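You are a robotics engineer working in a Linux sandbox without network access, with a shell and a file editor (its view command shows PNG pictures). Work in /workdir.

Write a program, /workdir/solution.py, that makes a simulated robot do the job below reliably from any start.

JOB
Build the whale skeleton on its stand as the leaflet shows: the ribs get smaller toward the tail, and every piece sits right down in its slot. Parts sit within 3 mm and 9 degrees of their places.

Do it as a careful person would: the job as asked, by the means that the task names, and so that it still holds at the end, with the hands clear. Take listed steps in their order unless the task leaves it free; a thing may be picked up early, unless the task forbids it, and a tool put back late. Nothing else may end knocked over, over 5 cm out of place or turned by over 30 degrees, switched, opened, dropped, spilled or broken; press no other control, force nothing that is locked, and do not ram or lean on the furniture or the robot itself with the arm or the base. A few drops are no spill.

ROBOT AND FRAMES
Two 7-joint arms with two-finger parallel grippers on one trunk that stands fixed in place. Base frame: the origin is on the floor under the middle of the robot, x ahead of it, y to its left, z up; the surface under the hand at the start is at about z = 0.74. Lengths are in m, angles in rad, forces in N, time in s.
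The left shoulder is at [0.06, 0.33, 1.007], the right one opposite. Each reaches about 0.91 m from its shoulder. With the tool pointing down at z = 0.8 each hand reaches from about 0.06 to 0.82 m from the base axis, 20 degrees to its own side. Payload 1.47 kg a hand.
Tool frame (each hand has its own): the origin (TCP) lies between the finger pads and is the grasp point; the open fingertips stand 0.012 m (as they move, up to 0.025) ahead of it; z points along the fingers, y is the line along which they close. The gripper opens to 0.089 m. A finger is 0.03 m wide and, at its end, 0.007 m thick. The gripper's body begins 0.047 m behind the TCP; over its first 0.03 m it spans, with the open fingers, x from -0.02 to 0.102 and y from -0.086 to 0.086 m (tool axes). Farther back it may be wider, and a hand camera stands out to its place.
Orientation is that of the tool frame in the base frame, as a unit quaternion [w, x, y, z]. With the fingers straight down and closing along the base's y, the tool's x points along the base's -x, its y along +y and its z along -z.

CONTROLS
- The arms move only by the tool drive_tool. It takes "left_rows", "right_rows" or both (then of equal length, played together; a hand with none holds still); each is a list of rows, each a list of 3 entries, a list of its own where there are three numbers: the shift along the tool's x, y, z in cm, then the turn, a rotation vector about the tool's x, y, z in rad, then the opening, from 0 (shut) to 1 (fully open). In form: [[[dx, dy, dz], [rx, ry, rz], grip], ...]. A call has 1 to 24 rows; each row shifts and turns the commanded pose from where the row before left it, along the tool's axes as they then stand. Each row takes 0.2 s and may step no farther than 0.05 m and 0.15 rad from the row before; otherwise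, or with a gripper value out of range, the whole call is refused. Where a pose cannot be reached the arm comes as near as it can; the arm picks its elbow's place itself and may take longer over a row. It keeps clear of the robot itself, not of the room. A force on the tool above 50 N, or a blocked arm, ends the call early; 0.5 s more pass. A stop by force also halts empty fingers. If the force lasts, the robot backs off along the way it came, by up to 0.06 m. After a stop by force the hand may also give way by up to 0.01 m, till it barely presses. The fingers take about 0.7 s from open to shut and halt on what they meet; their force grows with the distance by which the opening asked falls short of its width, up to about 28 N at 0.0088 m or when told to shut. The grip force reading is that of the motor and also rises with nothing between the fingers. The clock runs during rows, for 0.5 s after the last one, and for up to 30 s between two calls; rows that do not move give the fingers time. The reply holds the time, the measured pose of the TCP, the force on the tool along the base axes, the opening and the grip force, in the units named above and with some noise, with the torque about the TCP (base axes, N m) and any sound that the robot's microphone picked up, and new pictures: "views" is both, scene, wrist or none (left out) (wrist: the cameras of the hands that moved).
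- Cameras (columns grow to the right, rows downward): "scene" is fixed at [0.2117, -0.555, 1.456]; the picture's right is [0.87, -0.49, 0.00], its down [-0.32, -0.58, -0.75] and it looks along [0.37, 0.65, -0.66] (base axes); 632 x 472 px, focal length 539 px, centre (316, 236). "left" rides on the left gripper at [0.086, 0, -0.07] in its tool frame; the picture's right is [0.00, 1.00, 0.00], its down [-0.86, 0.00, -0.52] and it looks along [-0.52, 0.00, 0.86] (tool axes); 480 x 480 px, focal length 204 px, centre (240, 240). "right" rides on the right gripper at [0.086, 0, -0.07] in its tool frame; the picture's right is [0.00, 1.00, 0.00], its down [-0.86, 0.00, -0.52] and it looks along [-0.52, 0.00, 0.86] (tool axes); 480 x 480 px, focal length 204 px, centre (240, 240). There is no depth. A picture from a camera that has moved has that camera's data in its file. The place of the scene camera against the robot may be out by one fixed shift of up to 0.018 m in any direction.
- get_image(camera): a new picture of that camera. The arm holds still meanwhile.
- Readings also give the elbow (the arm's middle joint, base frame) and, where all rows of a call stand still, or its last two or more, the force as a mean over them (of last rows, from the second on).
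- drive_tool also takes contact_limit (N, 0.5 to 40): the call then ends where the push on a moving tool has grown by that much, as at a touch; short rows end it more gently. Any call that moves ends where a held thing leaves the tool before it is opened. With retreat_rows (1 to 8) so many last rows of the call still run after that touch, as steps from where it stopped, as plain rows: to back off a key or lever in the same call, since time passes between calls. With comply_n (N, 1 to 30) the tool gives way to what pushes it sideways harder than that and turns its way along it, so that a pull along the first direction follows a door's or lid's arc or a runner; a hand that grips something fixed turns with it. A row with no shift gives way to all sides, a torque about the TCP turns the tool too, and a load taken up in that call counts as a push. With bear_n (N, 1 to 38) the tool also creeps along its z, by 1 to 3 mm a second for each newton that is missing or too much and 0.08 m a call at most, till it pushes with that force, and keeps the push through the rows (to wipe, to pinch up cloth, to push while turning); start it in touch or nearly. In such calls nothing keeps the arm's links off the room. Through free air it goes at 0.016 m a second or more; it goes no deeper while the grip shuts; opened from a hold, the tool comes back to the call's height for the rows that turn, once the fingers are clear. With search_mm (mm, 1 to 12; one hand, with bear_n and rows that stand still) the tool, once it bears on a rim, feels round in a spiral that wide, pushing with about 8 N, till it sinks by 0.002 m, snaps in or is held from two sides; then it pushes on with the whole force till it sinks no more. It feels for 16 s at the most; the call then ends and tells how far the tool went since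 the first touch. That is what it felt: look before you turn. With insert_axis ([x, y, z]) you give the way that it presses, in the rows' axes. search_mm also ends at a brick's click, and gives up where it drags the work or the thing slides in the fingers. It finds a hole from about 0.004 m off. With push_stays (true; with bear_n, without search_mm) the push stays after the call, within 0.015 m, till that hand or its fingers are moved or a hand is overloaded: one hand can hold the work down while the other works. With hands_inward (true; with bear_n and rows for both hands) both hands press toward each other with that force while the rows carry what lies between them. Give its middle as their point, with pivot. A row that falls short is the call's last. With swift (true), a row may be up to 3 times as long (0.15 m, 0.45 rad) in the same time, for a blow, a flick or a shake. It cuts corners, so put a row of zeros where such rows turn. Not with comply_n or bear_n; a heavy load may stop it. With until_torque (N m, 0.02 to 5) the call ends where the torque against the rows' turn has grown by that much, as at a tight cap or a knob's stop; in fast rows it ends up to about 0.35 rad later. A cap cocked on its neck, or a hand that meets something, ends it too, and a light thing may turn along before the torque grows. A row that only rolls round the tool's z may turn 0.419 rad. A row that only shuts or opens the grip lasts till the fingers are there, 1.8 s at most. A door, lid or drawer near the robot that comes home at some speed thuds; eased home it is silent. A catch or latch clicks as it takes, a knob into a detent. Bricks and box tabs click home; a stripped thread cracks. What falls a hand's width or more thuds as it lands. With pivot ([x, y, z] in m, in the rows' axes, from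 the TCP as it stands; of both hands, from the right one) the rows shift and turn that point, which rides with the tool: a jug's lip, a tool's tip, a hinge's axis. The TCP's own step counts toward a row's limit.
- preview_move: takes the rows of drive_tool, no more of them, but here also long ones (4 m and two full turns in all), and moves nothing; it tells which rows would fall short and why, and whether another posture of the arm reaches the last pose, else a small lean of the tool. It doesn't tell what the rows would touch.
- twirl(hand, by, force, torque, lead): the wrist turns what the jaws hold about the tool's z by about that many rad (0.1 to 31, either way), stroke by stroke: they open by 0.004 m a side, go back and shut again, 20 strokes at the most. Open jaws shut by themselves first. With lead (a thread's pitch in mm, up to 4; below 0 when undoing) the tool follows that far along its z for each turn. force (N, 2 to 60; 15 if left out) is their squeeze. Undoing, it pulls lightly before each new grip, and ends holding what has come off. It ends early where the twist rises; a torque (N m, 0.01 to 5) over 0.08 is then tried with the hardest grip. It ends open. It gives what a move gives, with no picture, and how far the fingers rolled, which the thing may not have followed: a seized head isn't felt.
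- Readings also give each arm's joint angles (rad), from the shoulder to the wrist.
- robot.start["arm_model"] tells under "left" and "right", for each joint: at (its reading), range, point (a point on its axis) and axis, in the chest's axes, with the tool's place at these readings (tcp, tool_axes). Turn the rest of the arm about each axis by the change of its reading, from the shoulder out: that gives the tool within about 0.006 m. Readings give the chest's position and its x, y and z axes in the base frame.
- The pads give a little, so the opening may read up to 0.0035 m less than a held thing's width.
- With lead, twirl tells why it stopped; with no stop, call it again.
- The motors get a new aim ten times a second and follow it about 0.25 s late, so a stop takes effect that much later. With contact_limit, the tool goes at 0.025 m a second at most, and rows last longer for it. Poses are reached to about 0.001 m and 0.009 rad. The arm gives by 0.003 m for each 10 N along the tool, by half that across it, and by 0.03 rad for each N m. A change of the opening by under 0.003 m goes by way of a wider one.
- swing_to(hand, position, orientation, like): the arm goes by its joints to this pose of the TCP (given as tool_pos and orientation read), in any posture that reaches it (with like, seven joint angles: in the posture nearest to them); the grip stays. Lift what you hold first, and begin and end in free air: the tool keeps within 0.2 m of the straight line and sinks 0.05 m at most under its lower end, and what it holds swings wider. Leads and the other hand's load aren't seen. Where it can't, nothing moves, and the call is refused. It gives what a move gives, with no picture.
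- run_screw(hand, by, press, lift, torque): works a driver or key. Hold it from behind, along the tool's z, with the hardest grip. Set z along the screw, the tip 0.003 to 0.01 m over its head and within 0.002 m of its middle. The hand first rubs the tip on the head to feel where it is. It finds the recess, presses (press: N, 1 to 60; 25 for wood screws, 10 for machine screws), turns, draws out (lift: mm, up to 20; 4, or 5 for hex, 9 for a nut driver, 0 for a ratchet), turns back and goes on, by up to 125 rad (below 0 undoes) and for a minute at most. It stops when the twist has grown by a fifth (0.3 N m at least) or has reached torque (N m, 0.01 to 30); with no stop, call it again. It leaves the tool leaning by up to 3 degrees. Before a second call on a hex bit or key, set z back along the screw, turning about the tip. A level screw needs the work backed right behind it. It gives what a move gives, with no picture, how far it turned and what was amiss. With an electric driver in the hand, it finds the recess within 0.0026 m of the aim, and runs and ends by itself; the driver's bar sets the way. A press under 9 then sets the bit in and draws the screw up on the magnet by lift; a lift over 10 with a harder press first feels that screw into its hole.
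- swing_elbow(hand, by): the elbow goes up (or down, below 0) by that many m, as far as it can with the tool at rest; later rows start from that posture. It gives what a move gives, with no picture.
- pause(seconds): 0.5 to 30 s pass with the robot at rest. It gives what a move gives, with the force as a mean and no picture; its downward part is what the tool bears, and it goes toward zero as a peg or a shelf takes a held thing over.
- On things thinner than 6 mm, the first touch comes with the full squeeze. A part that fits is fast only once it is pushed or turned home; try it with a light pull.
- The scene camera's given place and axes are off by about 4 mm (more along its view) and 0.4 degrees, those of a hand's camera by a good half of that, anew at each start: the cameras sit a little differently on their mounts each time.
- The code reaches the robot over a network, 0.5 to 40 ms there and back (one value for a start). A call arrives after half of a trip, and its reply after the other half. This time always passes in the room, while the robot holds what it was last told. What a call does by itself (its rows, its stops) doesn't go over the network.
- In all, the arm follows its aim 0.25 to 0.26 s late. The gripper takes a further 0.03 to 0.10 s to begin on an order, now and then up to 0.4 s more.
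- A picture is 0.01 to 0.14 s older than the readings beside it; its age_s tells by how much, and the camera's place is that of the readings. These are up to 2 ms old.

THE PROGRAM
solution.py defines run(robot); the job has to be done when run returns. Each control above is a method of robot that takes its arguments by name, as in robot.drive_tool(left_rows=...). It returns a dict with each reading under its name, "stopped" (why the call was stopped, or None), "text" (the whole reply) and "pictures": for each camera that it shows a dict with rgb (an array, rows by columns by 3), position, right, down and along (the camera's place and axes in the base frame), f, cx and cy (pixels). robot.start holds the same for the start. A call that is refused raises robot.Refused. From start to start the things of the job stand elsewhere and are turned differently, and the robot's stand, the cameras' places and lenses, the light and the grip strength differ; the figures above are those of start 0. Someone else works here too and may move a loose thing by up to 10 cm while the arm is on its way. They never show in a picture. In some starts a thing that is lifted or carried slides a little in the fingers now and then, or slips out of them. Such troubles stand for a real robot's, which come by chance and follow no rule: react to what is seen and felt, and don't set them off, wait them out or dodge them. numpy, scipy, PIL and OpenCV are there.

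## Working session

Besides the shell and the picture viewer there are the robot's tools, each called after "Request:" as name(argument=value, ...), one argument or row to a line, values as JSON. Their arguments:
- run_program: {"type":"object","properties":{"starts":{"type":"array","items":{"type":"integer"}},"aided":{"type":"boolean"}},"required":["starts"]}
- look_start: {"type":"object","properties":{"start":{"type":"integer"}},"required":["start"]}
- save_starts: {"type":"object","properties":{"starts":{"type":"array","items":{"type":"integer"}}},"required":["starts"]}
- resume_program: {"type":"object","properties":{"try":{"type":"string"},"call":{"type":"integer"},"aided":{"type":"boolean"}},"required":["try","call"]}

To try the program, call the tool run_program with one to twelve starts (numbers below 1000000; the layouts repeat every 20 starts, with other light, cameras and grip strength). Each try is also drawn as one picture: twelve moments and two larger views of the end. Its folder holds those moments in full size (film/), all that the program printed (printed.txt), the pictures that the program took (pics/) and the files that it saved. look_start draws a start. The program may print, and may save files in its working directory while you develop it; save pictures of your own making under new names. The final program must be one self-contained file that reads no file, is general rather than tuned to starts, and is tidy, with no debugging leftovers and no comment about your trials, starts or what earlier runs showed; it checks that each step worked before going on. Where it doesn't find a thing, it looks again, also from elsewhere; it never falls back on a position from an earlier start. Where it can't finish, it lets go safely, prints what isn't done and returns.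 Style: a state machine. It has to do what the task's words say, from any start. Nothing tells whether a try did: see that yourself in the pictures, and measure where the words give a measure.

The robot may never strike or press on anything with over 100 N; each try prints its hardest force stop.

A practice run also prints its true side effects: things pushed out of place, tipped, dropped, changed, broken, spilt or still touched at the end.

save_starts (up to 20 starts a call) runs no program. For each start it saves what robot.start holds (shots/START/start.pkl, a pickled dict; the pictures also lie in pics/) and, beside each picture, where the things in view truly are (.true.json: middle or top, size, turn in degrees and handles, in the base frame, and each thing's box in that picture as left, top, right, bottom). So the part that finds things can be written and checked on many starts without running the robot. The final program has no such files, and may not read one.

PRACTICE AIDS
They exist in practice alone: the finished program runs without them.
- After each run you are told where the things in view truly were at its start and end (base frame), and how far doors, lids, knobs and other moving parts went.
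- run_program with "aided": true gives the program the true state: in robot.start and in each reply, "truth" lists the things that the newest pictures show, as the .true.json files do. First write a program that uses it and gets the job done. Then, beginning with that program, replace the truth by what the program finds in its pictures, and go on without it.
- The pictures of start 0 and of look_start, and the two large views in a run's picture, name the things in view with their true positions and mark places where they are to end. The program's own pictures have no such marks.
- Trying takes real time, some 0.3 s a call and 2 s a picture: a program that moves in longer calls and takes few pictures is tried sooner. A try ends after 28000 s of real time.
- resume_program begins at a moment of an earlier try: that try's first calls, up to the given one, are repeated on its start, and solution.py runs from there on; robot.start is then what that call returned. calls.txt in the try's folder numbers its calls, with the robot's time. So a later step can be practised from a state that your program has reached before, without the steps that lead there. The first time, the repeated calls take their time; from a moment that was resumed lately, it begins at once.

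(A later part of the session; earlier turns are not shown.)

```bash
cd /workdir && cat src/k_machine.py src/z_run.py
```

```text
# ---------------------------------------------------------------- the state machine

TOUCH = 4.0  # N
POISE = 2.5  # over a ledge, where a piece is lined up


class Builder:
    """Each state is a method that returns the name of the next state, or raises a Setback that names it."""

    SETBACKS_A_STEP = 20

    def __init__(self, robot):
        self.arms = [Arm(robot, side) for side in ('left', 'right')]
        self.arm = self.arms[0]  # the one at work; the other is at home
        self.steps = leaflet_steps()
        self.setbacks = collections.Counter()
        self.scene = self.step = self.grasp = None
        self.overviews = []
        self.places = []         # where to look next for a missing piece
        self.stand_known = True
        self.misses = 0          # how often the piece in the hand has not gone in
        self.presses = 0         # how often in a row the spine has not been level

    def run(self, state='overview'):
        while state != 'end':
            try:
                state = getattr(self, state)()
            except Setback as setback:
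                print(f'{self.step.name if self.step else "start"}, {state}: {setback}')
                self.setbacks[self.step] += 1
                state = setback.state if self.setbacks[self.step] <= self.SETBACKS_A_STEP else 'give_up'

    # ---- helpers

    def go(self, goal):
        if not travel(self.scene.space(), self.arm, goal):
            raise Blocked('there is no free way')

    def send_home(self, arm):
        if max(apart(arm.pose, arm.home)) < 20:
            return
        if not (travel(self.scene.space(), arm, arm.home) if self.scene else arm.swing(arm.home)):
            self.arm = arm
            raise Blocked('there is no way home')

    def use(self, arm):
        self.send_home(self.arms[1 - self.arms.index(arm)])
        self.arm = arm

    def look_round(self, target, bearings, radius, height):
        """Views of a point from a circle over it; bearing 0 is on the robot's side."""
        if not self.arm.grasp:
            self.use(min(self.arms, key=lambda arm: np.linalg.norm((arm.chain.shoulder - target)[:2]) - 70 * (arm is self.arm)))
        eyes = [target + transform(turn('z', bearing), np.array([-radius, 0, height])) for bearing in bearings]
        return [view for eye in eyes for view in look_from(self.scene.space(), self.arm, eye, target)]

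    def held(self):
        return Piece(self.grasp.piece.kind, self.arm.pose @ invert(self.grasp.tool))

    def see_held(self, view, shifts, turns):
        """Finds how the piece sits in the fingers. Tells whether the view shows it."""
        if self.grasp.piece.kind is LEG:  # its edge, which is all that the camera has of it, tells little of a turn
            turns = np.minimum(turns, 0.3)
        leeway = Leeway(view.tool @ shift(z=fingertip(self.grasp.width) - 6), shifts, turns)
        fit = Fit([view], [self.held()], leeway, self.scene.things())
        if fit.score > 0.25:
            self.grasp.tool = invert(fit.pose) @ view.tool
        return fit.score > 0.25

    def forget(self, piece, reason):
        self.scene.pieces.remove(piece)
        self.places = [np.append(piece.middle[:2], self.scene.mat.pose[2, 3])]
        raise Setback('seek', reason)

    def let_go(self, pose, step=None):
        """Opens the fingers a little and rises clear; the piece is taken to be at the pose."""
        arm, piece = self.arm, self.grasp.piece
        arm.grasp = None
        piece.pose, piece.step = pose, step
        self.scene.pieces.insert(0, piece)
        arm.set_opening(self.grasp.width + EASE)
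        arm.follow([raised(arm.aim, 50)], 5)

    def seat(self):
        """Where the held piece is to sit, turned the way that it is held."""
        seats = [self.scene.base.pose @ self.step.seat @ twin for twin in self.step.kind.twins]
        return min(seats, key=lambda seat: apart(seat, self.grasp.goal)[1])

    def height(self):
        """How far the held piece is over its goal."""
        return self.arm.pose[2, 3] - self.grasp.put[2, 3]

    def thread(self, ledges, end, pass_ledge):
        """Lowers the held piece past the ledges, to a height over its goal, and tells whether it got there."""
        for ledge, low in zip(ledges, [ledge + POISE for ledge in ledges[1:]] + [end]):
            self.arm.settle(raised(self.grasp.put, ledge + POISE), self.grasp.origin, contact_limit=TOUCH)
            if not pass_ledge(ledge, low):
                self.arm.follow([raised(self.arm.aim, ledges[0] + ABOVE - self.height())], 3)
                return False
        return True

    def pass_by_touch(self, ledge, low):
        """Over firm ground, a piece that catches is felt."""
        return not self.arm.steer(raised(self.grasp.put, low), self.grasp.origin, contact_limit=TOUCH) or self.height() < ledge - 5

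    def pass_by_feel(self, ledge, low):
        """A tab with little play is slid over its slot till it sinks; its tip lags a little behind the hand."""
        arm, grasp = self.arm, self.grasp
        if self.pass_by_touch(ledge, low):
            return True
        rim, across = self.height(), grasp.goal[:3, 2]
        for way in (1, 1, -1, -1, -1, -1, -1, 1, 1):
            arm.slide(1.5 * way * across)
            if self.height() < rim - 0.8:
                aside = (self.held().pose - grasp.goal)[:3, 3] @ across - 0.6 * way
                grasp.goal = frame(aside * across) @ grasp.goal
                arm.follow([raised(grasp.put, self.height())], 1)
                return not arm.follow([raised(grasp.put, low)], 2, contact_limit=TOUCH) or self.height() < ledge - 5
        return False

    def pass_by_sight(self, ledge, low):
        """Beyond the legs, a piece that catches tips the whale: it goes down just a little, and the camera tells."""
        touched = self.arm.steer(raised(self.grasp.put, ledge - 4), self.grasp.origin, contact_limit=TOUCH)
        return not touched and self.scene.dip([self.arm.look()], self.step.overhang, [self.held()]) < 1.1

    def pass_by_tapping(self, ledge, low):
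        """A slot with little play is tried on its post again and again. Once an upper post guides it, only its heading can be off."""
        arm, grasp, goal = self.arm, self.grasp, self.grasp.goal
        for change in (0, 1, -1, 0, 2, -2, 0, 0):
            touched = arm.steer(raised(grasp.put, ledge - 3), grasp.origin, contact_limit=TOUCH)
            if not touched and self.scene.dip([arm.look()], self.step.overhang, [self.held()]) < 0.5:
                return True
            arm.follow([raised(grasp.put, ledge + POISE)], 2)
            if ledge < grasp.piece.kind.depth:
                grasp.goal = goal @ turn('z', 0.4 * change)
            else:
                self.take_aim(arm.look())
                grasp.goal = grasp.goal @ shift(x=0.3 * change)
            arm.settle(raised(grasp.put, ledge + POISE), grasp.origin, contact_limit=TOUCH)
        return False

    def take_aim(self, view):
        """Puts the held piece's goal where the view shows its seat."""
        scene, grasp = self.scene, self.grasp
        if not scene.follow_stand([view], grasp.goal[:3, 3], 0.7, [self.held()]):
            self.misses += 1
            raise Setback('find_stand' if self.misses < 6 else 'put_back', 'the stand is not where it was')
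        grasp.goal = self.seat()
        if self.step.on_spine:
            fit = scene.fit([view], scene.whale(), grasp.goal[:3, 3], (0.5, 0.3, 0.05), (0, 0, 0.25), [self.held()])
            grasp.goal = fit.motion @ grasp.goal

    def left_to_do(self):
        done = [piece.step for piece in self.scene.pieces] if self.scene else []
        return [step for step in self.steps if step not in done]

    # ---- finding the kit

    def overview(self):
        """Finds the mat and the base from high up; each time it comes here, it looks from other places."""
        x, y = np.array([400, 120]) + bool(self.overviews) * RANDOM.uniform((-100, -150), (120, 300))
        for arm in self.arms:
            self.use(arm)
            if arm.swing(pointing_down((x, arm.sign * y, 1120), arm.sign * 90)):
                self.overviews.append(arm.look())
                if arm.mat_tone is None:
                    arm.mat_tone = find_mat_tone(self.overviews[-1])
        mat = all(arm.mat_tone is not None for arm in self.arms) and find_mat(self.overviews, TABLE_HEIGHT)
        base = mat and find_base(self.overviews, mat)
        if not base:
            raise Setback('overview', 'the mat and the base are not in sight')
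        self.scene = Scene(mat, base)
        return 'survey'

    def survey(self):
        """Looks the mat over with both hands, learns how their cameras sit, and finds the pieces."""
        scene, views = self.scene, []
        width, length = scene.mat.half_size
        for arm in self.arms[::-1]:
            self.use(arm)
            for x, y, z, pitch in ((0, -90, 215, 0), (70, 0, 215, 0), (-10, 0, 235, 25), (0, 90, 215, 0), (-30, 190, 200, -25)):
                views += look_from(scene.space(), arm, scene.on_base(x, arm.sign * y, z), scene.on_base(0, 0, 0), (pitch,))
            for x, y in ((-0.9, 0.26), (-0.9, 0.76), (0.9, 0.76), (0.9, 0.26)):
                y *= arm.sign * length
                views += look_from(scene.space(), arm, scene.on_mat(x * width, y, 250), scene.on_mat(0, y, 0))
        if calibrate(views, self.arms, scene.base) < 0.6:
            raise Setback('overview', 'the views do not agree on the base')
        scene.mat = find_mat(views + self.overviews, scene.base.pose[2, 3] - BASE_HEIGHT) or scene.mat
        scene.take_stock(views, [step.kind for step in self.steps])
        self.overviews = []
        return 'choose'

    def seek(self):
        """Looks for the missing pieces at the next place: first where one was last, then all over the mat."""
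        scene = self.scene
        self.places = self.places or [scene.on_mat(0, y * scene.mat.half_size[1], 0) for y in (0, 0.6, -0.6)]
        centre, phase = self.places.pop(0), RANDOM.uniform(-25, 25)
        views = self.look_round(centre, phase + np.arange(-120, 240, 60), 135, 255)
        missing = (collections.Counter(step.kind for step in self.steps)
                   - collections.Counter(piece.kind for piece in scene.pieces))
        for kind in sorted(missing, key=lambda kind: -kind.radius):
            piece = scene.search(views, centre, kind)
            if piece:
                scene.pieces.insert(0, piece)
                close = self.look_round(piece.middle, phase + np.array([-90, 0, 90, 180]), 80, 160)
                fit = fit_loose(close + views, piece, (1.5, 1.5, 1.5), np.full(3, 120 / kind.radius), scene.things())
                if fit.score > 0.45:
                    piece.pose = fit.pose
                    self.places = []
                    return 'choose'
                scene.pieces.remove(piece)
        raise Setback('choose', 'no missing piece is here')

    def find_stand(self):
        """Measures anew where the stand is and whether the spine lies level on it."""
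        scene = self.scene
        middle = scene.on_base(0, 0, 40)
        views = self.look_round(middle, (-35, 35), 150, 200)
        if not scene.follow_stand(views, middle, 2.5):
            views += self.look_round(middle, RANDOM.uniform(-20, 20) + np.array([100, 180, 260]), 130, 240)
            base = find_base(views, scene.mat)
            if not base:
                raise Setback('find_stand', 'the base is not in sight')
            turned = base.pose[:3, 1] @ scene.base.pose[:3, 1] < 0
            scene.move_stand(base.pose @ turn('z', 180 * turned) @ invert(scene.base.pose))
            scene.follow_stand(views, base.middle, 1.5)
        self.stand_known = True
        if self.arm.grasp:
            return 'carry'
        self.check_level(views, 1.2)
        return 'choose'

    def check_level(self, views, tolerance):
        if self.scene.whale() and max(self.scene.dip(views, end) for end in (1, -1)) > tolerance:
            self.presses += 1
            raise Setback('press_spine' if self.presses < 4 else 'give_up', 'the spine is not level')
        self.presses = 0

    # ---- setting one piece

    def choose(self):
        """Picks the leaflet's next step, a piece for it, an arm and a grasp."""
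        if not self.stand_known:
            return 'find_stand'
        self.step = step = next(iter(self.left_to_do()), None)
        if not step:
            return 'inspect'
        pieces = [piece for piece in self.scene.pieces if piece.kind is step.kind and not piece.step]
        if not pieces:
            return 'seek'
        goals = [self.scene.base.pose @ step.seat @ twin for twin in step.kind.twins]
        for piece in pieces:
            space = self.scene.space(piece)
            grasps = list_grasps(space, piece, goals)
            for grasp in grasps:
                camera_inward = -step.overhang * grasp.put[:3, 0] @ self.scene.base.pose[:3, 1]
                grasp.cost += RANDOM.exponential(0.1 * self.setbacks[step]) - (0.8 if step.kind in FLAT_KINDS else 0.1) * camera_inward
            self.grasp = choose_grasp(space, self.arms, grasps)
            if self.grasp:
                self.misses = 0
                return 'approach'
        raise Setback('give_up', 'no grasp brings the piece to its place')

    def approach(self):
        """Brings the hand over the piece and looks whether it is still there."""
        grasp, piece = self.grasp, self.grasp.piece
        self.use(grasp.arm)
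        self.arm.opening = grasp.opening
        hover, views = grasp.take @ shift(z=-HOVER), []
        face = piece.pose[:3, 2] * np.sign(piece.pose[:3, 2] @ (self.arm.chain.shoulder - piece.middle))
        if abs(unit(transform(hover, CAMERA[:3, 3]) - piece.middle) @ face) < 0.25:
            if any(travel(self.scene.space(), self.arm, frame(side * face + 25 * UP) @ hover) for side in (70, -70)):
                views.append(self.arm.look())
        self.go(hover)
        views.append(self.arm.look())
        fit = Fit(views, [piece], Leeway(frame(piece.middle), (0.8, 0.8, 0.3), (0.5, 0.5, 0.8)), self.scene.things())
        if fit.score < 0.35:
            self.forget(piece, 'the piece is not where it was')
        piece.pose = fit.pose
        return 'grip'

    def grip(self):
        arm, grasp = self.arm, self.grasp
        take = grasp.take
        if not arm.follow([take @ shift(z=5 - HOVER), take @ shift(z=-4)], 5, contact_limit=TOUCH):
            arm.steer(take, contact_limit=TOUCH)
        if offset(take, arm.pose)[2] > -2:
            arm.set_opening(0)
            if abs(arm.width - grasp.width) < 3:
                # The fingers centre the piece and turn it square; the rest of the hand's error stays in the grasp.
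                grasp.tool = nudged(grasp.tool, offset(take, arm.pose) * [1, 0, 1, 0, 1, 0])
                self.scene.pieces.remove(grasp.piece)
                arm.grasp = grasp
                return 'lift'
            arm.set_opening(grasp.opening)
        arm.follow([take @ shift(z=-HOVER)], 6)
        self.forget(grasp.piece, 'the fingers did not get the piece')

    def lift(self):
        lifted = self.grasp.lifted(self.scene.space())
        self.arm.follow([raised(self.arm.aim, 30) if lifted is None else lifted], 5)
        view = self.arm.look()
        if not (self.see_held(view, (0.5, 0.2, 2.5), (0.3, 0.6, 0.4)) or self.see_held(view, (2, 0.7, 4), (3, 8, 3))):
            raise Setback('put_back', 'the piece is not in the fingers as it should be')
        return 'carry'

    def carry(self):
        self.grasp.goal = self.seat()
        self.go(raised(self.grasp.put, self.step.kind.depth + ABOVE))
        return 'align'

    def align(self):
        """Measures the piece in the fingers and its seat in one picture."""
        view = self.arm.look()
        seen = not self.misses and self.see_held(view, (0.2, 0.15, 2.5), (0.1, 0.2, 0.1))
        if not (seen or self.see_held(view, (1, 0.4, 4), (1, 4, 1))):
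            raise Setback('put_back', 'the piece is not in the fingers as it should be')
        self.take_aim(view)
        if self.step.kind is LEG:
            self.grasp.goal = self.grasp.goal @ shift(x=(0, 2.5, -2.5, 5, -5)[self.misses % 5])
        return 'insert'

    def insert(self):
        """Lowers the piece into its seat and lets it go. What rests on the spine falls the last bit, so as not to tip it."""
        grasp, step = self.grasp, self.step
        end = DROP if step.on_spine else -3
        if step.overhang:
            way = self.pass_by_tapping if step.kind in FLAT_KINDS else self.pass_by_sight
        else:
            way = self.pass_by_feel if step.kind is LEG else self.pass_by_touch
        if not self.thread(step.kind.ledges, end, way):
            self.misses += 1
            self.stand_known = self.misses < 6
            raise Setback('align' if self.stand_known else 'put_back', 'the piece does not go in')
        if step.overhang:
            self.arm.steer(raised(grasp.put, end), grasp.origin, contact_limit=TOUCH)
        self.let_go(self.scene.base.pose @ step.seat, step)
        return 'verify'

    def verify(self):
        """Looks, from just over it, whether the piece sits in its seat."""
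        piece, view = self.grasp.piece, self.arm.look()
        self.scene.follow_stand([view], piece.middle, 2.0 if piece.kind is LEG else 0.5)
        self.stand_known = self.step.on_spine
        fit = self.scene.fit_seated([view], piece)
        return 'choose' if fit.score > 0.25 and fit.deviation[2] < 3.5 else 'examine'

    def examine(self):
        """Looks at a doubtful piece from several sides."""
        piece = self.grasp.piece
        views = self.look_round(piece.pose[:3, 3] + 20 * UP, (-60, 0, 60), 120, 150)
        self.scene.follow_stand(views, piece.middle, 1.5)
        self.judge(views, piece)
        return 'choose'

    def judge(self, views, piece):
        """Raises a Setback unless the views show the piece in its seat."""
        fit = max((self.scene.fit_seated(views, piece, slack) for slack in (1, 4)), key=lambda fit: fit.score)
        if fit.score < 0.25:
            self.forget(piece, f'the {piece.step.name} is not in its seat')
        distance, degrees = apart(piece.pose, fit.pose)
        if distance > 2.5 or degrees > 7:
            name, piece.pose, piece.step = piece.step.name, fit.pose, None
            self.scene.pieces.sort(key=lambda other: other is not piece)
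            raise Setback('choose', f'the {name} is {distance:.0f} mm and {degrees:.0f} degrees off')

    # ---- troubles

    def dropped(self):
        """The piece has left the fingers: it may have fallen into its seat, or else it has to be found."""
        arm, grasp = self.arm, self.grasp
        if apart(arm.pose, grasp.put)[0] < grasp.piece.kind.depth + ABOVE + 5:
            self.let_go(self.scene.base.pose @ self.step.seat, self.step)
            return 'examine'
        arm.grasp = None
        self.places = [np.append(arm.pose[:2, 3], self.scene.mat.pose[2, 3])]
        arm.set_opening(grasp.width + EASE)
        arm.follow([raised(arm.aim, 30)], 8)
        return 'seek'

    def blocked(self):
        """The arm did not get where it was sent: it frees itself and lifts its elbow, and the way is planned anew."""
        arm = self.arm
        if self.scene and not self.scene.space().fits(arm.aim, hand_boxes(arm.width), MARGIN, arm.grasp and arm.grasp.held()):
            with contextlib.suppress(Blocked):
                arm.follow([raised(arm.aim, 25)], 5, contact_limit=10)
        arm.raise_elbow()
        if not self.scene or self.scene.unseen:
            return 'survey' if self.scene else 'overview'
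        self.misses += 1
        if arm.grasp:
            return 'carry' if self.misses < 4 else 'put_back'
        return 'choose'

    def put_back(self):
        """Sets the piece down where it was taken."""
        grasp = self.grasp
        grasp.goal = grasp.piece.pose
        self.go(raised(grasp.put, RAIL_HEIGHT + ABOVE))
        self.see_held(self.arm.look(), (2, 0.7, 4), (3, 8, 3))
        for aside in (0, 0.5, -0.5, 1, -1, 1.5, -1.5):
            grasp.goal = grasp.piece.pose @ shift(z=aside)
            if self.thread([RAIL_HEIGHT], -3, self.pass_by_touch):
                break
        else:
            self.arm.follow([raised(grasp.put, -3)], 2, contact_limit=TOUCH)
        self.let_go(grasp.goal)
        return 'choose'

    def press_spine(self):
        """Presses the whale down with shut fingers, just inside each leg."""
        scene, arm = self.scene, self.arm
        points = np.vstack([piece.surface for piece in scene.whale()])
        arm.opening = 0
        for end in (1, -1):
            place = scene.on_base(0, end * 45, 0)
            place[2] = points[np.linalg.norm((points - place)[:, :2], axis=1) < 12, 2].max() + fingertip(0)
            press = pointing_down(place, np.degrees(np.arctan2(*-scene.base.pose[1::-1, 0])))
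            self.go(raised(press, 25))
            arm.follow([raised(press, -3)], 2, contact_limit=5)
            arm.follow([raised(press, 40)], 8)
        self.stand_known = False
        return 'choose'

    # ---- the end

    def inspect(self):
        """Looks the whole whale over from both sides."""
        scene, views = self.scene, []
        for along, bearings in ((-110, (-20, 70, 160)), (0, (0, 180)), (110, (20, -70, -160))):
            views += self.look_round(scene.on_base(0, along, 100), bearings, 115, 150)
        scene.follow_stand(views, scene.on_base(0, 0, 40), 1.0)
        self.check_level(views, 0.8)
        for piece in [piece for piece in scene.pieces if piece.step.on_spine]:
            self.judge(views, piece)
        for arm in self.arms:
            self.send_home(arm)
        print('The whale is built.')
        return 'end'

    def give_up(self):
        """Sets down what is held, clears the hands away and tells what is left."""
        def lower_and_open():
            self.arm.follow([raised(self.arm.aim, self.scene.mat.pose[2, 3] - self.arm.aim[2, 3])], 4, contact_limit=2)
            self.let_go(self.held().pose)

        for action in (self.put_back, lower_and_open):
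            if self.arm.grasp:
                with contextlib.suppress(Setback):
                    action()
        for arm in self.arms:
            with contextlib.suppress(Setback):
                self.send_home(arm)
        print('Not done:', ', '.join(step.name for step in self.left_to_do()) or 'the last check of the whale')
        return 'end'


def run(robot):
    Builder(robot).run()
```

```bash
cd /workdir && cat dev/hooks.py dev/recorder.py dev/mkresume.py dev/replay.py dev/stats.py; cat dev/load.py
```

```text
import sys as _sys, io as _io, traceback as _tb, base64 as _b64
np.set_printoptions(suppress=True,precision=2,linewidth=220)
_G=globals()
def _dump(b):
    names={id(v):k for k,v in _G.items() if isinstance(v,(Kind,type)) and (isinstance(v,Kind) or v.__module__==Kind.__module__)}
    class P(_pickle.Pickler):
        def persistent_id(s,o): return 'robot' if o is b.arms[0].robot else names.get(id(o))
    f=_io.BytesIO();d={k:v for k,v in b.__dict__.items() if not callable(v)};d['overviews']=[];P(f).dump(d);return f.getvalue()
def _load(b,data):
    rob=b.arms[0].robot
    class U(_pickle.Unpickler):
        def persistent_load(s,k): return rob if k=='robot' else _G[k]
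    b.__dict__.update(U(_io.BytesIO(data)).load())
TR=[];SNAP={}
def tr(*a): TR.append(' '.join(str(x) for x in a))
def instrument(b,rec):
    def now():
        for l in rec.log[::-1]:
            if isinstance(l[2],dict) and 't' in l[2]: return l[2]['t']
    def wrap(name):
        f=getattr(b,name)
        def g():
            n=len(rec.log)-1;tr(f'[{n} {now():.0f}s] {name}',(b.step.name if b.step and name in('approach','relay') else ''));rec.note('state',name)
            if name not in('overview','survey'): SNAP[n,name]=_dump(b)
            if name=='approach':
                q=b.grasp;tr(f"      {q.arm.side} cost {q.cost:.2f} lean {lean(q.take):.0f} {lean(q.put):.0f} yaw {lean_and_yaw(q.take)[1]:.0f} {lean_and_yaw(q.put)[1]:.0f} w {q.width} open {q.opening} tool {q.tool[:3,3]} at {q.piece.middle}")
            try: return f()
            except Setback as s: tr('   !! SETBACK',s,'->',s.state,'tcp',b.arm.pose[:3,3],'q',np.round(np.degrees(b.arm.posture)));raise
        setattr(b,name,g)
    for name in STATES:
        if hasattr(b,name): wrap(name)
    init=getattr(Fit,'_orig',Fit.__init__);Fit._orig=init
    def fit(s,views,pieces,*a,**k):
        init(s,views,pieces,*a,**k);fr=_sys._getframe(1)
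        if fr.f_code.co_name in('fit','<genexpr>','fit_loose'): fr=fr.f_back
        tr(f"      fit {fr.f_code.co_name:12} {pieces[0].kind.name[:10]:10} v{len(views)} s{s.score:5.2f} n{s.count:<4} {s.deviation[:3]} {np.degrees(s.deviation[3:])}"+(f" at {s.pose[:3,3]}" if fr.f_code.co_name=='find_piece' else ''))
    Fit.__init__=fit
    look=getattr(Arm,'_orig',Arm.look);Arm._orig=look
    def lk(a):
        v=look(a);v.call=len(rec.log)-1;s=f"    pic {v.call} {a.side[0]} {a.pose[:3,3]} err {(a.pose-a.aim)[:3,3]} w{a.width:.1f}"
        T=rec.truth or []
        if a.grasp:
            mid=b.held().middle
            for t in sorted([t for t in T if a.grasp.piece.kind.name in t['name']],key=lambda t:np.linalg.norm(np.array(t['centre'])*1000-mid))[:1]:
                z=b.held().surface[:,2];bb=b.held().surface;s+=f" | held true-model {np.array(t['centre'])*1000-(bb.min(0)+bb.max(0))/2} tilt {t['tilt']}"
        s+=''.join(f" | spine {t['centre']} tilt {t['tilt']}" for t in T if 'spine' in t['name'] and t['tilt'] and t['centre'][2]>.8)
        tr(s);return v
    Arm.look=lk
    def wrap_pass(name):
        pl=getattr(b,name)
        def pass_ledge(*a):
            q=b.grasp;nom=b.scene.base.pose@b.step.seat;before=(b.held().pose-nom)[:3,3];r=pl(*a)
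            tr(f"    [{len(rec.log)-1}] ledge {a[0]} {'ok' if r else 'MISS'} held-seat {before} -> {(b.held().pose-nom)[:3,3]} goal-seat {(q.goal-nom)[:2,3]}");return r
        setattr(b,name,pass_ledge)
    wrap_pass('pass_by_touch');wrap_pass('pass_by_tapping');wrap_pass('pass_by_feel');wrap_pass('pass_by_sight')
STATES='overview survey seek find_stand choose approach grip lift carry align insert verify examine dropped blocked put_back press_spine inspect give_up relay set_aside'.split()
RESUME=None
def dev_setup(b,rec): b.SETBACKS_A_STEP=7
def run(robot):
    rec=Recorder(robot)
    try:
        if RESUME:
            b=Builder.__new__(Builder);a=Arm.__new__(Arm);a.robot=rec;b.arms=[a];_load(b,_b64.b64decode(RESUME[1]))
        else: b=Builder(rec)
        instrument(b,rec);dev_setup(b,rec)
        b.run(RESUME[0] if RESUME else 'overview')
    except Exception: print(_tb.format_exc());tr(_tb.format_exc())
    finally:
        rec.save();open('trace.txt','w').write('\n'.join(TR)+'\n');_pickle.dump(SNAP,open('snap.pkl','wb'));print('calls',len(rec.log),'real',round(rec.log[-1][3]))

import pickle as _pickle, time as _time
class Recorder:
    """dev only: logs calls and replies"""
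    def __init__(s,robot):
        s._r=robot;s.start=robot.start;s.Refused=robot.Refused;s.log=[('start',{},s._pack(robot.start),0)];s.t0=_time.time();s.notes=[];s.truth=robot.start.get('truth')
    def _pack(s,r):
        r=dict(r)
        if r.get('pictures'): r['pictures']={k:dict(p,rgb=cv2.imencode('.png',p['rgb'])[1]) for k,p in r['pictures'].items()}
        return r
    def note(s,*a): s.notes.append((len(s.log),)+a)
    def __getattr__(s,name):
        def call(**kw):
            try: r=getattr(s._r,name)(**kw)
            except s.Refused as e:
                s.log.append((name,kw,str(e),_time.time()-s.t0));raise
            s.log.append((name,kw,s._pack(r),_time.time()-s.t0))
            if 'truth' in r and r.get('pictures'): s.truth=r['truth']
            return r
        return call
    def save(s): _pickle.dump((s.log,s.notes),open('log.pkl','wb'))
# mkresume.py RUN CALL [STATE [extra files]] : builds solution.py that resumes from that snapshot
exec(open('/workdir/dev/replay.py').read())
import subprocess
run,call=sys.argv[1],int(sys.argv[2]);state=sys.argv[3] if len(sys.argv)>3 and sys.argv[3]!='-' else None
class Ledge: pass
b=restore(run,call,state)
if b.scene:
    for p in b.scene.things():
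        p.pose=frame(p.pose[:3,3],Rotation.from_matrix(p.pose[:3,:3]).as_matrix())
    for p in b.scene.stand()[1:]: p.pose=b.scene.base.pose@p.step.seat
new={s.name:s for s in leaflet_steps()}
b.steps=list(new.values());b.step=b.step and new[b.step.name];b.setbacks=collections.Counter()
for p in b.scene.pieces: p.step=p.step and new[p.step.name]
fresh=Builder(b.rep)
for k,v in fresh.__dict__.items(): b.__dict__.setdefault(k,v)
for p in b.scene.racks: p.kind.ledges=()
key=b.key;del b.rec,b.rep,b.key
open('/workdir/tmp/resume.py','w').write(f"RESUME=({key[1]!r},{_b64.b64encode(_dump(b))!r})\n")
subprocess.run(['/workdir/build.sh','dev','tmp/resume.py',*sys.argv[4:]]);print('resume at',key)
# offline replay of a logged run (same code => same decisions)
exec(open('/workdir/dev/load.py').read())
exec(open('/workdir/dev/recorder.py').read());exec(open('/workdir/dev/hooks.py').read())
class Refused(Exception): pass
class EndOfLog(Exception): pass
class Replay:
    Refused=Refused
    def __init__(s,run,at=0):
        s.log,s.notes=getlog(run);s.start=unpack(s.log[0][2]);s.i=at
    def __getattr__(s,name):
        def call(**kw):
            s.i+=1
            if s.i>=len(s.log) or s.log[s.i][0]!=name: raise EndOfLog(f'{s.i} {name}')
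            r=s.log[s.i][2]
            if isinstance(r,str): raise Refused(r)
            return unpack(r)
        return call
def rundir(run): return glob.glob(f'/workdir/runs/{run}*')[0]
def snaps(run): return pickle.load(open(rundir(run)+'/snap.pkl','rb'))
def restore(run,call,state=None,rep=None):
    "builder as it was at the last state entry at or before this call"
    S=snaps(run);key=[k for k in S if k[0]<=call and state in(None,k[1])][-1]
    rep=rep or Replay(run);rep.i=key[0];rec=Recorder(rep);b=Builder.__new__(Builder);a=Arm.__new__(Arm);a.robot=rec;b.arms=[a];_load(b,S[key]);b.rec=rec;b.rep=rep;b.key=key;return b
def view_at(b,call):
    log=b.rep.log;side=log[call][1]['camera'];a=[a for a in b.arms if a.side==side][0]
    last=[l[2] for l in log[:call] if isinstance(l[2],dict) and 't' in l[2]][-1];keep=(a.pose,a.width,a.posture);a.read(last)
    v=View(a,unpack(log[call][2])['pictures'][side]);v.call=call;v.truth=log[call][2].get('truth');a.pose,a.width,a.posture=keep;return v
def pic_calls(b,lo=0,hi=1e9): return [i for i,l in enumerate(b.rep.log) if l[0]=='get_image' and lo<=i<=hi]
import sys,re,glob,collections,numpy as np
np.set_printoptions(suppress=True,precision=2,linewidth=200)
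runs=sum([sorted(glob.glob(f'/workdir/runs/{a}*')) for a in sys.argv[1:]],[])
sc=collections.defaultdict(list);taps=collections.defaultdict(list)
for r in runs:
    step='';n=0;out=[]
    for l in open(r+'/trace.txt'):
        m=re.match(r'\[(\d+) \d+s\] (\w+) ?(.*)',l)
        if m:
            call,state=m[1],m[2]
            if state=='approach': step=m[3]
            n=0
        m=re.match(r'\s+fit (\w+)\s+(.{10}) v(\d+) s\s*(-?[\d.]+) n(\d+)\s+\[(.*?)\] \[(.*?)\]',l)
        if m:
            d=np.array(m[6].split(),float);t=np.array(m[7].split(),float);s=float(m[4])
            if m[1]!='find_piece': sc[state,m[1]].append((s,r[-7:],call,step))
            if m[1]=='see_held' and (abs(d).max()>1.6 or abs(t).max()>1.6): out.append(f'{call} {state} {step[:12]} s{s} {d} {t}')
            if m[1]=='dip': n+=1
        m=re.match(r'\s+\[\d+\] ledge (\d+) (\w+)',l)
        if m and step in('jaw','skull','fluke'): taps[step,m[1]].append(n);n=0
    print(r[-11:],*out,sep='\n   ')
for k,v in sc.items(): v.sort();print(k,len(v),'median',v[len(v)//2][0],'lowest',[x[:3] for x in v[:3]])
for k,v in taps.items(): print(k,v)
import glob,pickle,time,sys,os
for _f in sorted(glob.glob('/workdir/src/[a-y]_*.py')): exec(compile(open(_f).read(),_f,'exec'))
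exec(open('/workdir/dev/layout.py').read())
np.set_printoptions(suppress=True,precision=2,linewidth=200)
def unpack(r):
    if isinstance(r,dict) and r.get('pictures'):
        r=dict(r);r['pictures']={k:dict(p,rgb=cv2.imdecode(p['rgb'],1)) for k,p in r['pictures'].items()}
    return r
def getlog(run): return pickle.load(open(glob.glob(f'/workdir/runs/{run}*')[0]+'/log.pkl','rb'))
def rpose(r,h):
    w,x,y,z=r[h+'_orientation'];return frame(np.array(r[h+'_tool_pos'])*1000,Rotation.from_quat([x,y,z,w]).as_matrix())
def pics(run):
    "list of dicts: tag, side, picture, last reply, piece note, truth"
    log,notes=getlog(run);out=[];piece=None
    for n in notes:
        if n[1]=='piece': piece=n[2:]
        if n[1]=='pic':
            i=n[0]-1;last=[l[2] for l in log[:i] if isinstance(l[2],dict) and 't' in l[2]][-1]
            out.append(dict(i=i,tag=n[2],side=n[3],raw=log[i][2],last=last,piece=piece,truth=log[i][2].get('truth')))
    return out,log[0][2],notes
def rgb_of(p): return cv2.imdecode(p['raw']['pictures'][p['side']]['rgb'],1)
def bright(im,g=0.7): return (255*(im/255.)**g).astype(np.uint8)
def sheet(ims,n,path='/workdir/tmp/a.png',scale=1):
    ims=[cv2.resize(i,None,fx=scale,fy=scale,interpolation=cv2.INTER_AREA if scale<1 else cv2.INTER_CUBIC) for i in ims]
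    while len(ims)%n: ims.append(ims[0]*0)
    cv2.imwrite(path,np.vstack([np.hstack(ims[i:i+n]) for i in range(0,len(ims),n)])[...,::-1])
class FakeArm:
    def __init__(s,side): s.side=side;s.mount=np.zeros(7)
class Data:
    def __init__(s,run):
        s.P,s.start,s.notes=pics(run);s.arms={h:FakeArm(h) for h in ('left','right')};s.cache={}
        s.M=[n[2] for n in s.notes if n[1]=='M'][0]
        s.mat,s.half,s.base,s.pieces=known_layout(s.M)
    def idx(s,*tags): return [k for k,p in enumerate(s.P) if p['tag'] in tags]
    def view(s,k):
        if k not in s.cache:
            p=s.P[k];a=s.arms[p['side']];a.pose=rpose(p['last'],a.side);a.width=p['last'][a.side+'_gripper_width']*1000
            s.cache[k]=View(a,dict(p['raw']['pictures'][a.side],rgb=rgb_of(p)))
        return s.cache[k]
def overlay(v,pieces,z=2,others=(),crop=None,g=0.6):
    im=cv2.resize(bright(v.rgb,g),None,fx=z,fy=z,interpolation=cv2.INTER_CUBIC);allp=[]
    for p in pieces:
        A,B,n1,n2=p.kind.edges;eye=transform(invert(p.pose),v.camera()[:3,3])
        f1=((eye-A)*n1).sum(1)>0;f2=((eye-A)*n2).sum(1)>0
        for a,b,s1,s2,m1,m2 in zip(A,B,f1,f2,n1,n2):
            if not(s1!=s2 or (s1 and m1@m2<0.6)): continue
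            X=transform(p.pose,np.linspace(a,b,int(np.linalg.norm(b-a)*1.0)+2));X=X[v.sees(X,list(pieces)+list(others))]
            uv=(v.project(X)*z).astype(int);im[uv[:,1],uv[:,0]]=(255,0,0) if s1!=s2 else (0,120,255);allp.append(uv)
    if crop:
        u=np.vstack(allp) if allp and sum(map(len,allp)) else np.array([[240*z,240*z]]);c=np.clip((u.min(0)+u.max(0))//2,crop//2,480*z-crop//2);im=im[c[1]-crop//2:c[1]+crop//2,c[0]-crop//2:c[0]+crop//2]
    return im
def prep(D):
    for side,a in D.arms.items():
        v=[D.view(k) for k in D.idx('overview') if D.P[k]['side']==side][0];t=tones(v.rgb)[:380].reshape(-1,3);a.mat_tone=np.median(t[(t[:,0]<-0.15)&(t[:,2]>3.5)],axis=0)
    base=Piece(BASE,D.base@shift(1.5,-1,1.5)@turn('z',0.7));V=[D.view(k) for k in D.idx('cal','survey')]
    q=calibrate(V,list(D.arms.values()),base);D.fitbase=base;return q
def dev6(a,b):
    s=offset(frame(a[:3,3],a[:3,:3]),b);return np.r_[b[:3,3]-a[:3,3],np.degrees(a[:3,:3]@s[3:])]
def state_at(D,k):
    "pieces as the blind run believed them at picture k: (others incl. base and rails, current piece at its rack, note)"
    i=D.P[k]['i'];ps=[Piece(p.kind,p.pose) for p in D.pieces];cur=None;note=None;R=[rails_of(p) for p in ps if p.kind not in FLAT_KINDS]
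    for n in D.notes:
        if n[0]>i+1: break
        if n[1]=='piece' and n[0]<=i:
            if cur is not None and cur in ps: cur.pose=note[5];cur.step=note[2]
            cur=min(ps,key=lambda p:np.abs(p.pose-n[3]).sum());note=n
        if n[1]=='lost' and cur in ps: ps.remove(cur)
    return [p for p in ps if p is not cur]+[D.fitbase]+R,cur,note
```

```bash
cd /workdir && ls runs | tail -12; grep -n "approach jaw" runs/025_start21*/trace.txt; awk '/approach jaw/{f=1} f' runs/025_start21*/trace.txt | cut -c1-200 | head -150
```

```text
023_start10
024_start10
025_start20
025_start21
025_start22
025_start23
025_start24
025_start25
025_start26
025_start27
025_start28
025_start29
497:[489 764s] approach jaw
[489 764s] approach jaw
      right cost -0.72 lean 0 0 yaw -90 -90 w 56 open 70 tool [ 0.   -9.   13.82] at [ 575.12 -334.22  761.54]
    pic 493 r [ 575.2 -352.4  824.8] err [ 0.28  1.19 -0.65] w69.9
      fit approach     jaw        v1 s 1.06 n416  [-0.12  0.19  0.09] [0.39 0.11 0.09]
[493 774s] grip 
[496 779s] lift 
    pic 498 r [ 575.5 -353.3  796. ] err [0.51 0.3  0.  ] w56.5
      fit see_held     jaw        v1 s 0.96 n502  [-0.06 -0.11 -0.38] [ 0.31 -0.64 -0.18]
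[498 781s] carry 
[500 790s] align 
    pic 501 r [435.2  99.7 904.9] err [ 0.14  0.2  -0.89] w55.8
      fit see_held     jaw        v1 s 0.70 n476  [ 0.04 -0.04  2.61] [0.01 0.18 0.01]
      fit follow_stand base       v1 s 0.76 n1482 [-0.17 -0.31 -0.04] [0.   0.   0.07]
      fit take_aim     fluke      v1 s 0.74 n1252 [-0.01 -0.01 -0.03] [0.   0.   0.01]
[501 790s] insert 
    pic 504 r [434.5  99.1 894.1] err [-0.32  0.5   0.34] w55.8 | spine [0.435, -0.036, 0.862] tilt 1
      fit dip          fluke      v1 s 0.76 n1264 [ 0.01 -0.55  0.09] [-0.41  0.67  0.2 ]
    [504] ledge 24 ok held-seat [-0.02  0.44 26.57] -> [-0.39 -0.04 21.78] goal-seat [-0.01 -0.01]
    pic 508 r [434.2  99.6 881.3] err [-0.82  1.19  0.67] w55.8 | spine [0.435, -0.036, 0.872] tilt 10
      fit dip          fluke      v1 s 0.73 n1388 [ 0.09 -1.4  -0.27] [-9.85  0.56  0.33]
    pic 512 r [434.9  99.5 879.9] err [-0.55  0.89 -0.82] w55.8 | spine [0.435, -0.035, 0.873] tilt 12
      fit dip          fluke      v1 s 0.68 n1401 [ 0.12 -1.17 -0.19] [-9.39  0.55 -0.24]
    pic 516 r [434.1  99.6 881.4] err [-1.42  0.75  0.12] w55.8 | spine [0.435, -0.036, 0.872] tilt 10
      fit dip          fluke      v1 s 0.75 n1385 [ 0.11 -1.14 -0.08] [-9.9   0.33  0.44]
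    pic 521 r [435.1  99.4 882. ] err [-0.95  1.03  0.7 ] w55.8 | spine [0.435, -0.036, 0.871] tilt 10
      fit dip          fluke      v1 s 0.75 n1386 [ 0.2  -1.28 -0.07] [-9.63  0.63 -0.25]
    pic 525 r [434.1  99.6 881. ] err [-1.38  0.74 -0.05] w55.8 | spine [0.436, -0.031, 0.867] tilt 6
      fit dip          fluke      v1 s 0.20 n1314 [ 0.09  0.68 -0.15] [-1.96 -0.17  0.66]
    pic 529 r [434.6  98.4 882. ] err [-0.81 -0.41  0.79] w55.8 | spine [0.436, -0.031, 0.867] tilt 6
      fit dip          fluke      v1 s 0.28 n1463 [0.32 2.27 0.21] [-2.81 -0.01  0.51]
    pic 533 r [433.8  99.4 880.9] err [-1.16  0.32 -0.21] w55.8 | spine [0.436, -0.03, 0.867] tilt 6
      fit dip          fluke      v1 s 0.13 n1391 [ 0.01  0.69 -0.09] [-0.87 -0.16  0.7 ]
    pic 538 r [434.9  99.6 881. ] err [0.08 0.83 0.12] w55.8 | spine [0.436, -0.03, 0.867] tilt 6
      fit dip          fluke      v1 s 0.11 n1309 [0.44 1.26 0.07] [-0.22 -0.89  0.32]
    [538] ledge 12 ok held-seat [ 0.21 -0.34 15.48] -> [0.03 0.42 8.65] goal-seat [-0.01 -0.01]
[541 838s] verify 
    pic 542 r [434.5  98.8 925.5] err [-0.3   0.29  0.78] w61.6 | spine [0.436, -0.03, 0.867] tilt 6
      fit follow_stand base       v1 s 0.31 n1707 [-0.59  0.56 -0.  ] [-0.   -0.    0.35]
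      fit fit_seated   jaw        v1 s 1.06 n351  [-0.1  -0.83 -0.63] [ 5.38 -0.33  0.24]
[542 838s] choose 
[542 838s] approach skull
      right cost -0.80 lean 0 0 yaw -90 -90 w 54 open 68 tool [  0.   -13.    14.17] at [ 476.96 -337.98  761.43]
    pic 546 r [ 474.7 -357.2  827.3] err [-2.32  0.32  1.56] w67.5 | spine [0.436, -0.03, 0.867] tilt 6
      fit approach     skull      v1 s 0.90 n286  [0.08 0.04 0.16] [ 0.6  -0.04  0.07]
[546 844s] grip 
[549 850s] lift 
    pic 551 r [ 476.9 -357.4  796.3] err [-0.13  0.3  -0.  ] w53.8 | spine [0.436, -0.03, 0.867] tilt 6
      fit see_held     skull      v1 s 0.77 n348  [-0.32  0.13 -1.06] [ 0.32  0.52 -0.18]
[551 852s] carry 
[553 860s] align 
    pic 554 r [433.7  90.1 903.2] err [-1.02 -0.24 -2.23] w53.8 | spine [0.436, -0.03, 0.867] tilt 6
      fit see_held     skull      v1 s 0.61 n348  [-0.02  0.01  0.11] [0.02 0.07 0.01]
      fit follow_stand base       v1 s 0.17 n1632 [ 0.2   0.77 -0.  ] [-0.    0.   -0.01]
   !! SETBACK the stand is not where it was -> find_stand tcp [433.7  90.1 903.2] q [ 27.  23.  25. 100. -10.  59. 145.]
[554 860s] find_stand 
    pic 557 r [400.3  -4.3 966.4] err [ 0.13 -0.25  0.53] w53.8 | spine [0.436, -0.03, 0.867] tilt 6
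    pic 559 r [ 410.1 -100.2  966.9] err [-0.18 -0.86  1.03] w53.8 | spine [0.436, -0.03, 0.867] tilt 6
      fit follow_stand base       v2 s 0.27 n4311 [ 0.24  2.27 -0.01] [-0.    0.   -0.26]
[559 873s] carry 
[561 885s] align 
    pic 562 r [436.8  92.3 906.1] err [ 1.25 -0.28  0.57] w53.8 | spine [0.436, -0.03, 0.867] tilt 6
      fit see_held     skull      v1 s 0.66 n322  [ 0.3  -0.2   0.48] [0.57 3.44 0.1 ]
      fit follow_stand base       v1 s 0.18 n1607 [-0.63 -0.78 -0.  ] [-0.    0.    0.22]
   !! SETBACK the stand is not where it was -> find_stand tcp [436.8  92.3 906.1] q [ 18.  25.  35.  99. -16.  61. 149.]
[562 885s] find_stand 
    pic 565 r [399.8  -1.4 965.2] err [-0.59  0.38 -0.66] w53.8 | spine [0.436, -0.03, 0.867] tilt 6
    pic 567 r [400.1 -73.2 965.4] err [-0.29 -0.54 -0.46] w53.8 | spine [0.436, -0.03, 0.867] tilt 6
      fit follow_stand base       v2 s 0.29 n4226 [-0.1   2.23 -0.01] [-0.    0.   -0.09]
[567 898s] carry 
[570 910s] align 
    pic 571 r [436.6  93.7 907.7] err [ 1.   -0.41  1.72] w53.8 | spine [0.436, -0.03, 0.867] tilt 6
      fit see_held     skull      v1 s 0.63 n326  [-0.06 -0.03  0.08] [ 0.28 -0.15  0.  ]
      fit follow_stand base       v1 s 0.26 n1590 [-1.1   0.33  0.01] [-0.    0.    0.44]
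      fit take_aim     jaw        v1 s 0.25 n1464 [-0.13  0.15  0.  ] [-0.   -0.    0.11]
[571 910s] insert 
    pic 574 r [435.1  95.1 891.6] err [ 1.47 -0.27  0.6 ] w53.8 | spine [0.436, -0.03, 0.867] tilt 6
      fit dip          jaw        v1 s 0.74 n1526 [ 0.19  0.24 -0.17] [-5.4  -0.57  0.09]
    pic 576 r [435.4  94.1 897.1] err [ 0.85 -0.46  0.53] w53.8 | spine [0.436, -0.03, 0.867] tilt 6
      fit follow_stand base       v1 s 0.24 n1658 [-0.35  0.19 -0.02] [ 0.   -0.    0.03]
   !! SETBACK the stand is not where it was -> find_stand tcp [435.4  94.1 897.1] q [ 25.  22.  25. 103.  -7.  55. 142.]
[576 916s] find_stand 
    pic 579 r [400.2  -0.4 966.2] err [-0.09 -1.19  0.34] w53.8 | spine [0.436, -0.03, 0.867] tilt 6
    pic 581 r [399.4 -71.8 966.2] err [-0.89 -1.7   0.34] w53.8 | spine [0.436, -0.03, 0.867] tilt 6
      fit follow_stand base       v2 s 0.28 n4202 [-0.11 -0.25 -0.02] [-0.    0.   -0.51]
[581 930s] carry 
[584 942s] align 
    pic 585 r [434.6  92.6 905.6] err [-1.09 -1.57 -0.45] w53.8 | spine [0.436, -0.03, 0.867] tilt 6
      fit see_held     skull      v1 s 0.61 n326  [ 0.07 -0.01 -0.02] [ 0.06 -0.04 -0.01]
      fit follow_stand base       v1 s 0.24 n1591 [-1.1   0.03  0.01] [-0.    0.    0.51]
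   !! SETBACK the stand is not where it was -> find_stand tcp [434.6  92.6 905.6] q [ 25.  21.  25. 102.  -7.  56. 143.]
[585 942s] find_stand 
    pic 588 r [400.8  -0.9 966.1] err [ 0.63 -1.44  0.26] w53.8 | spine [0.436, -0.03, 0.867] tilt 6
    pic 590 r [400.5 -71.  966.2] err [ 0.33 -0.65  0.36] w53.8 | spine [0.436, -0.03, 0.867] tilt 6
      fit follow_stand base       v2 s 0.29 n4230 [ 0.19 -0.2  -0.01] [-0.    0.    0.08]
[590 955s] carry 
[593 968s] align 
    pic 594 r [434.2  95.4 905.6] err [-1.51  1.35 -0.43] w53.8 | spine [0.436, -0.03, 0.867] tilt 6
      fit see_held     skull      v1 s 0.61 n302  [ 0.22 -0.    0.62] [-0.65  5.72  0.26]
      fit follow_stand base       v1 s 0.25 n1609 [-1.15  0.59  0.01] [-0.    0.    0.41]
      fit take_aim     jaw        v1 s 0.24 n1492 [-0.14  0.25 -0.  ] [-0.   0.   0.1]
[594 968s] insert 
    pic 600 r [434.3  92.8 891.7] err [ 0.2  -0.45  0.39] w53.8 | spine [0.436, -0.03, 0.867] tilt 6
      fit dip          jaw        v1 s 0.75 n1534 [-0.05 -0.31 -0.35] [-5.43 -0.58  0.17]
    pic 602 r [436.1  92.5 897.2] err [ 1.73 -0.9   0.22] w53.8 | spine [0.436, -0.03, 0.867] tilt 6
      fit follow_stand base       v1 s 0.17 n1637 [ 0.36 -0.42  0.  ] [-0.    0.   -0.11]
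   !! SETBACK the stand is not where it was -> find_stand tcp [436.1  92.5 897.2] q [ 23.  19.  26. 109.  -2.  47. 138.]
[602 976s] find_stand 
    pic 605 r [401.6   0.8 965.5] err [ 1.35 -0.13 -0.34] w53.8 | spine [0.436, -0.03, 0.867] tilt 6
    pic 607 r [401.5 -71.  965.6] err [ 1.25 -1.04 -0.24] w53.8 | spine [0.436, -0.03, 0.867] tilt 6
      fit follow_stand base       v2 s 0.28 n4253 [ 0.01 -0.83 -0.01] [-0.    0.   -0.41]
[607 989s] carry 
[610 1002s] align 
    pic 611 r [436.8  92.8 905.3] err [ 1.38  0.48 -1.17] w53.8 | spine [0.436, -0.03, 0.867] tilt 6
      fit see_held     skull      v1 s 0.57 n302  [-0.07  0.01  0.08] [-0.03 -0.06  0.07]
      fit follow_stand base       v1 s 0.24 n1476 [-0.76 -0.19 -0.01] [0.   0.   0.21]
   !! SETBACK the stand is not where it was -> put_back tcp [436.8  92.8 905.3] q [ 22.  19.  26. 108.  -2.  48. 137.]
[611 1002s] put_back 
    pic 614 r [ 482.6 -361.3  799.9] err [ 5.52 -0.91  1.53] w53.8 | spine [0.436, -0.03, 0.867] tilt 6
      fit see_held     skull      v1 s 0.83 n304  [ 0.13 -0.01 -0.16] [-0.18 -0.22  0.05]
   !! SETBACK the arm fell short -> blocked tcp [ 478.4 -359.7  789.5] q [ -6.  10.  -1. 138.  17.  35.  68.]
[615 1013s] blocked 
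[616 1014s] put_back 
    pic 618 r [ 476.5 -361.4  799.6] err [-0.52 -1.22  1.36] w53.8 | spine [0.436, -0.03, 0.867] tilt 6
      fit see_held     skull      v1 s 0.83 n304  [-0.03  0.    0.02] [-0.04 -0.04  0.07]
    [620] ledge 10.0 ok held-seat [  41.4  -452.12  -95.3 ] -> [  41.7  -451.92 -106.1 ] goal-seat [  41.68 -452.6 ]
[622 1023s] choose 
[622 1023s] approach skull
      right cost -0.43 lean 0 0 yaw -90 -90 w 54 open 68 tool [  0.   -13.    14.17] at [ 477.05 -337.94  761.59]
    pic 624 r [ 476.4 -357.3  825. ] err [-0.68  0.86 -0.69] w67.6 | spine [0.436, -0.03, 0.867] tilt 6
      fit approach     skull      v1 s 0.88 n290  [0.   0.69 0.14] [ 0.2   0.01 -0.15]
[624 1026s] grip 
[627 1031s] lift 
    pic 629 r [ 476.6 -356.4  794. ] err [-0.38  1.2  -1.4 ] w54.1 | spine [0.436, -0.03, 0.867] tilt 6
      fit see_held     skull      v1 s 0.81 n350  [-0.22 -0.15 -0.4 ] [-0.23  0.23  0.08]
[629 1033s] carry 
[631 1042s] align 
    pic 632 r [436.   93.9 904.8] err [ 0.85 -0.21 -0.29] w54.1 | spine [0.436, -0.03, 0.867] tilt 6
      fit see_held     skull      v1 s 0.63 n346  [-0.05 -0.02  0.08] [-0.02  0.1   0.01]
      fit follow_stand base       v1 s 0.23 n1622 [-0.75  0.86 -0.01] [0.   0.   0.33]
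   !! SETBACK the stand is not where it was -> find_stand tcp [436.   93.9 904.8] q [ 28.  23.  24.  99. -11.  59. 146.]
[632 1042s] give_up 
[632 1042s] put_back 
    pic 635 r [ 477.4 -361.2  796. ] err [ 0.66 -3.24 -1.08] w54.1 | spine [0.436, -0.03, 0.867] tilt 6
      fit see_held     skull      v1 s 0.84 n351  [-0.08  0.13  0.03] [-0.93 -0.29  0.13]
    [637] ledge 10.0 ok held-seat [  41.76 -451.81  -92.77] -> [  41.86 -451.41 -106.17] goal-seat [  41.66 -451.91]
```

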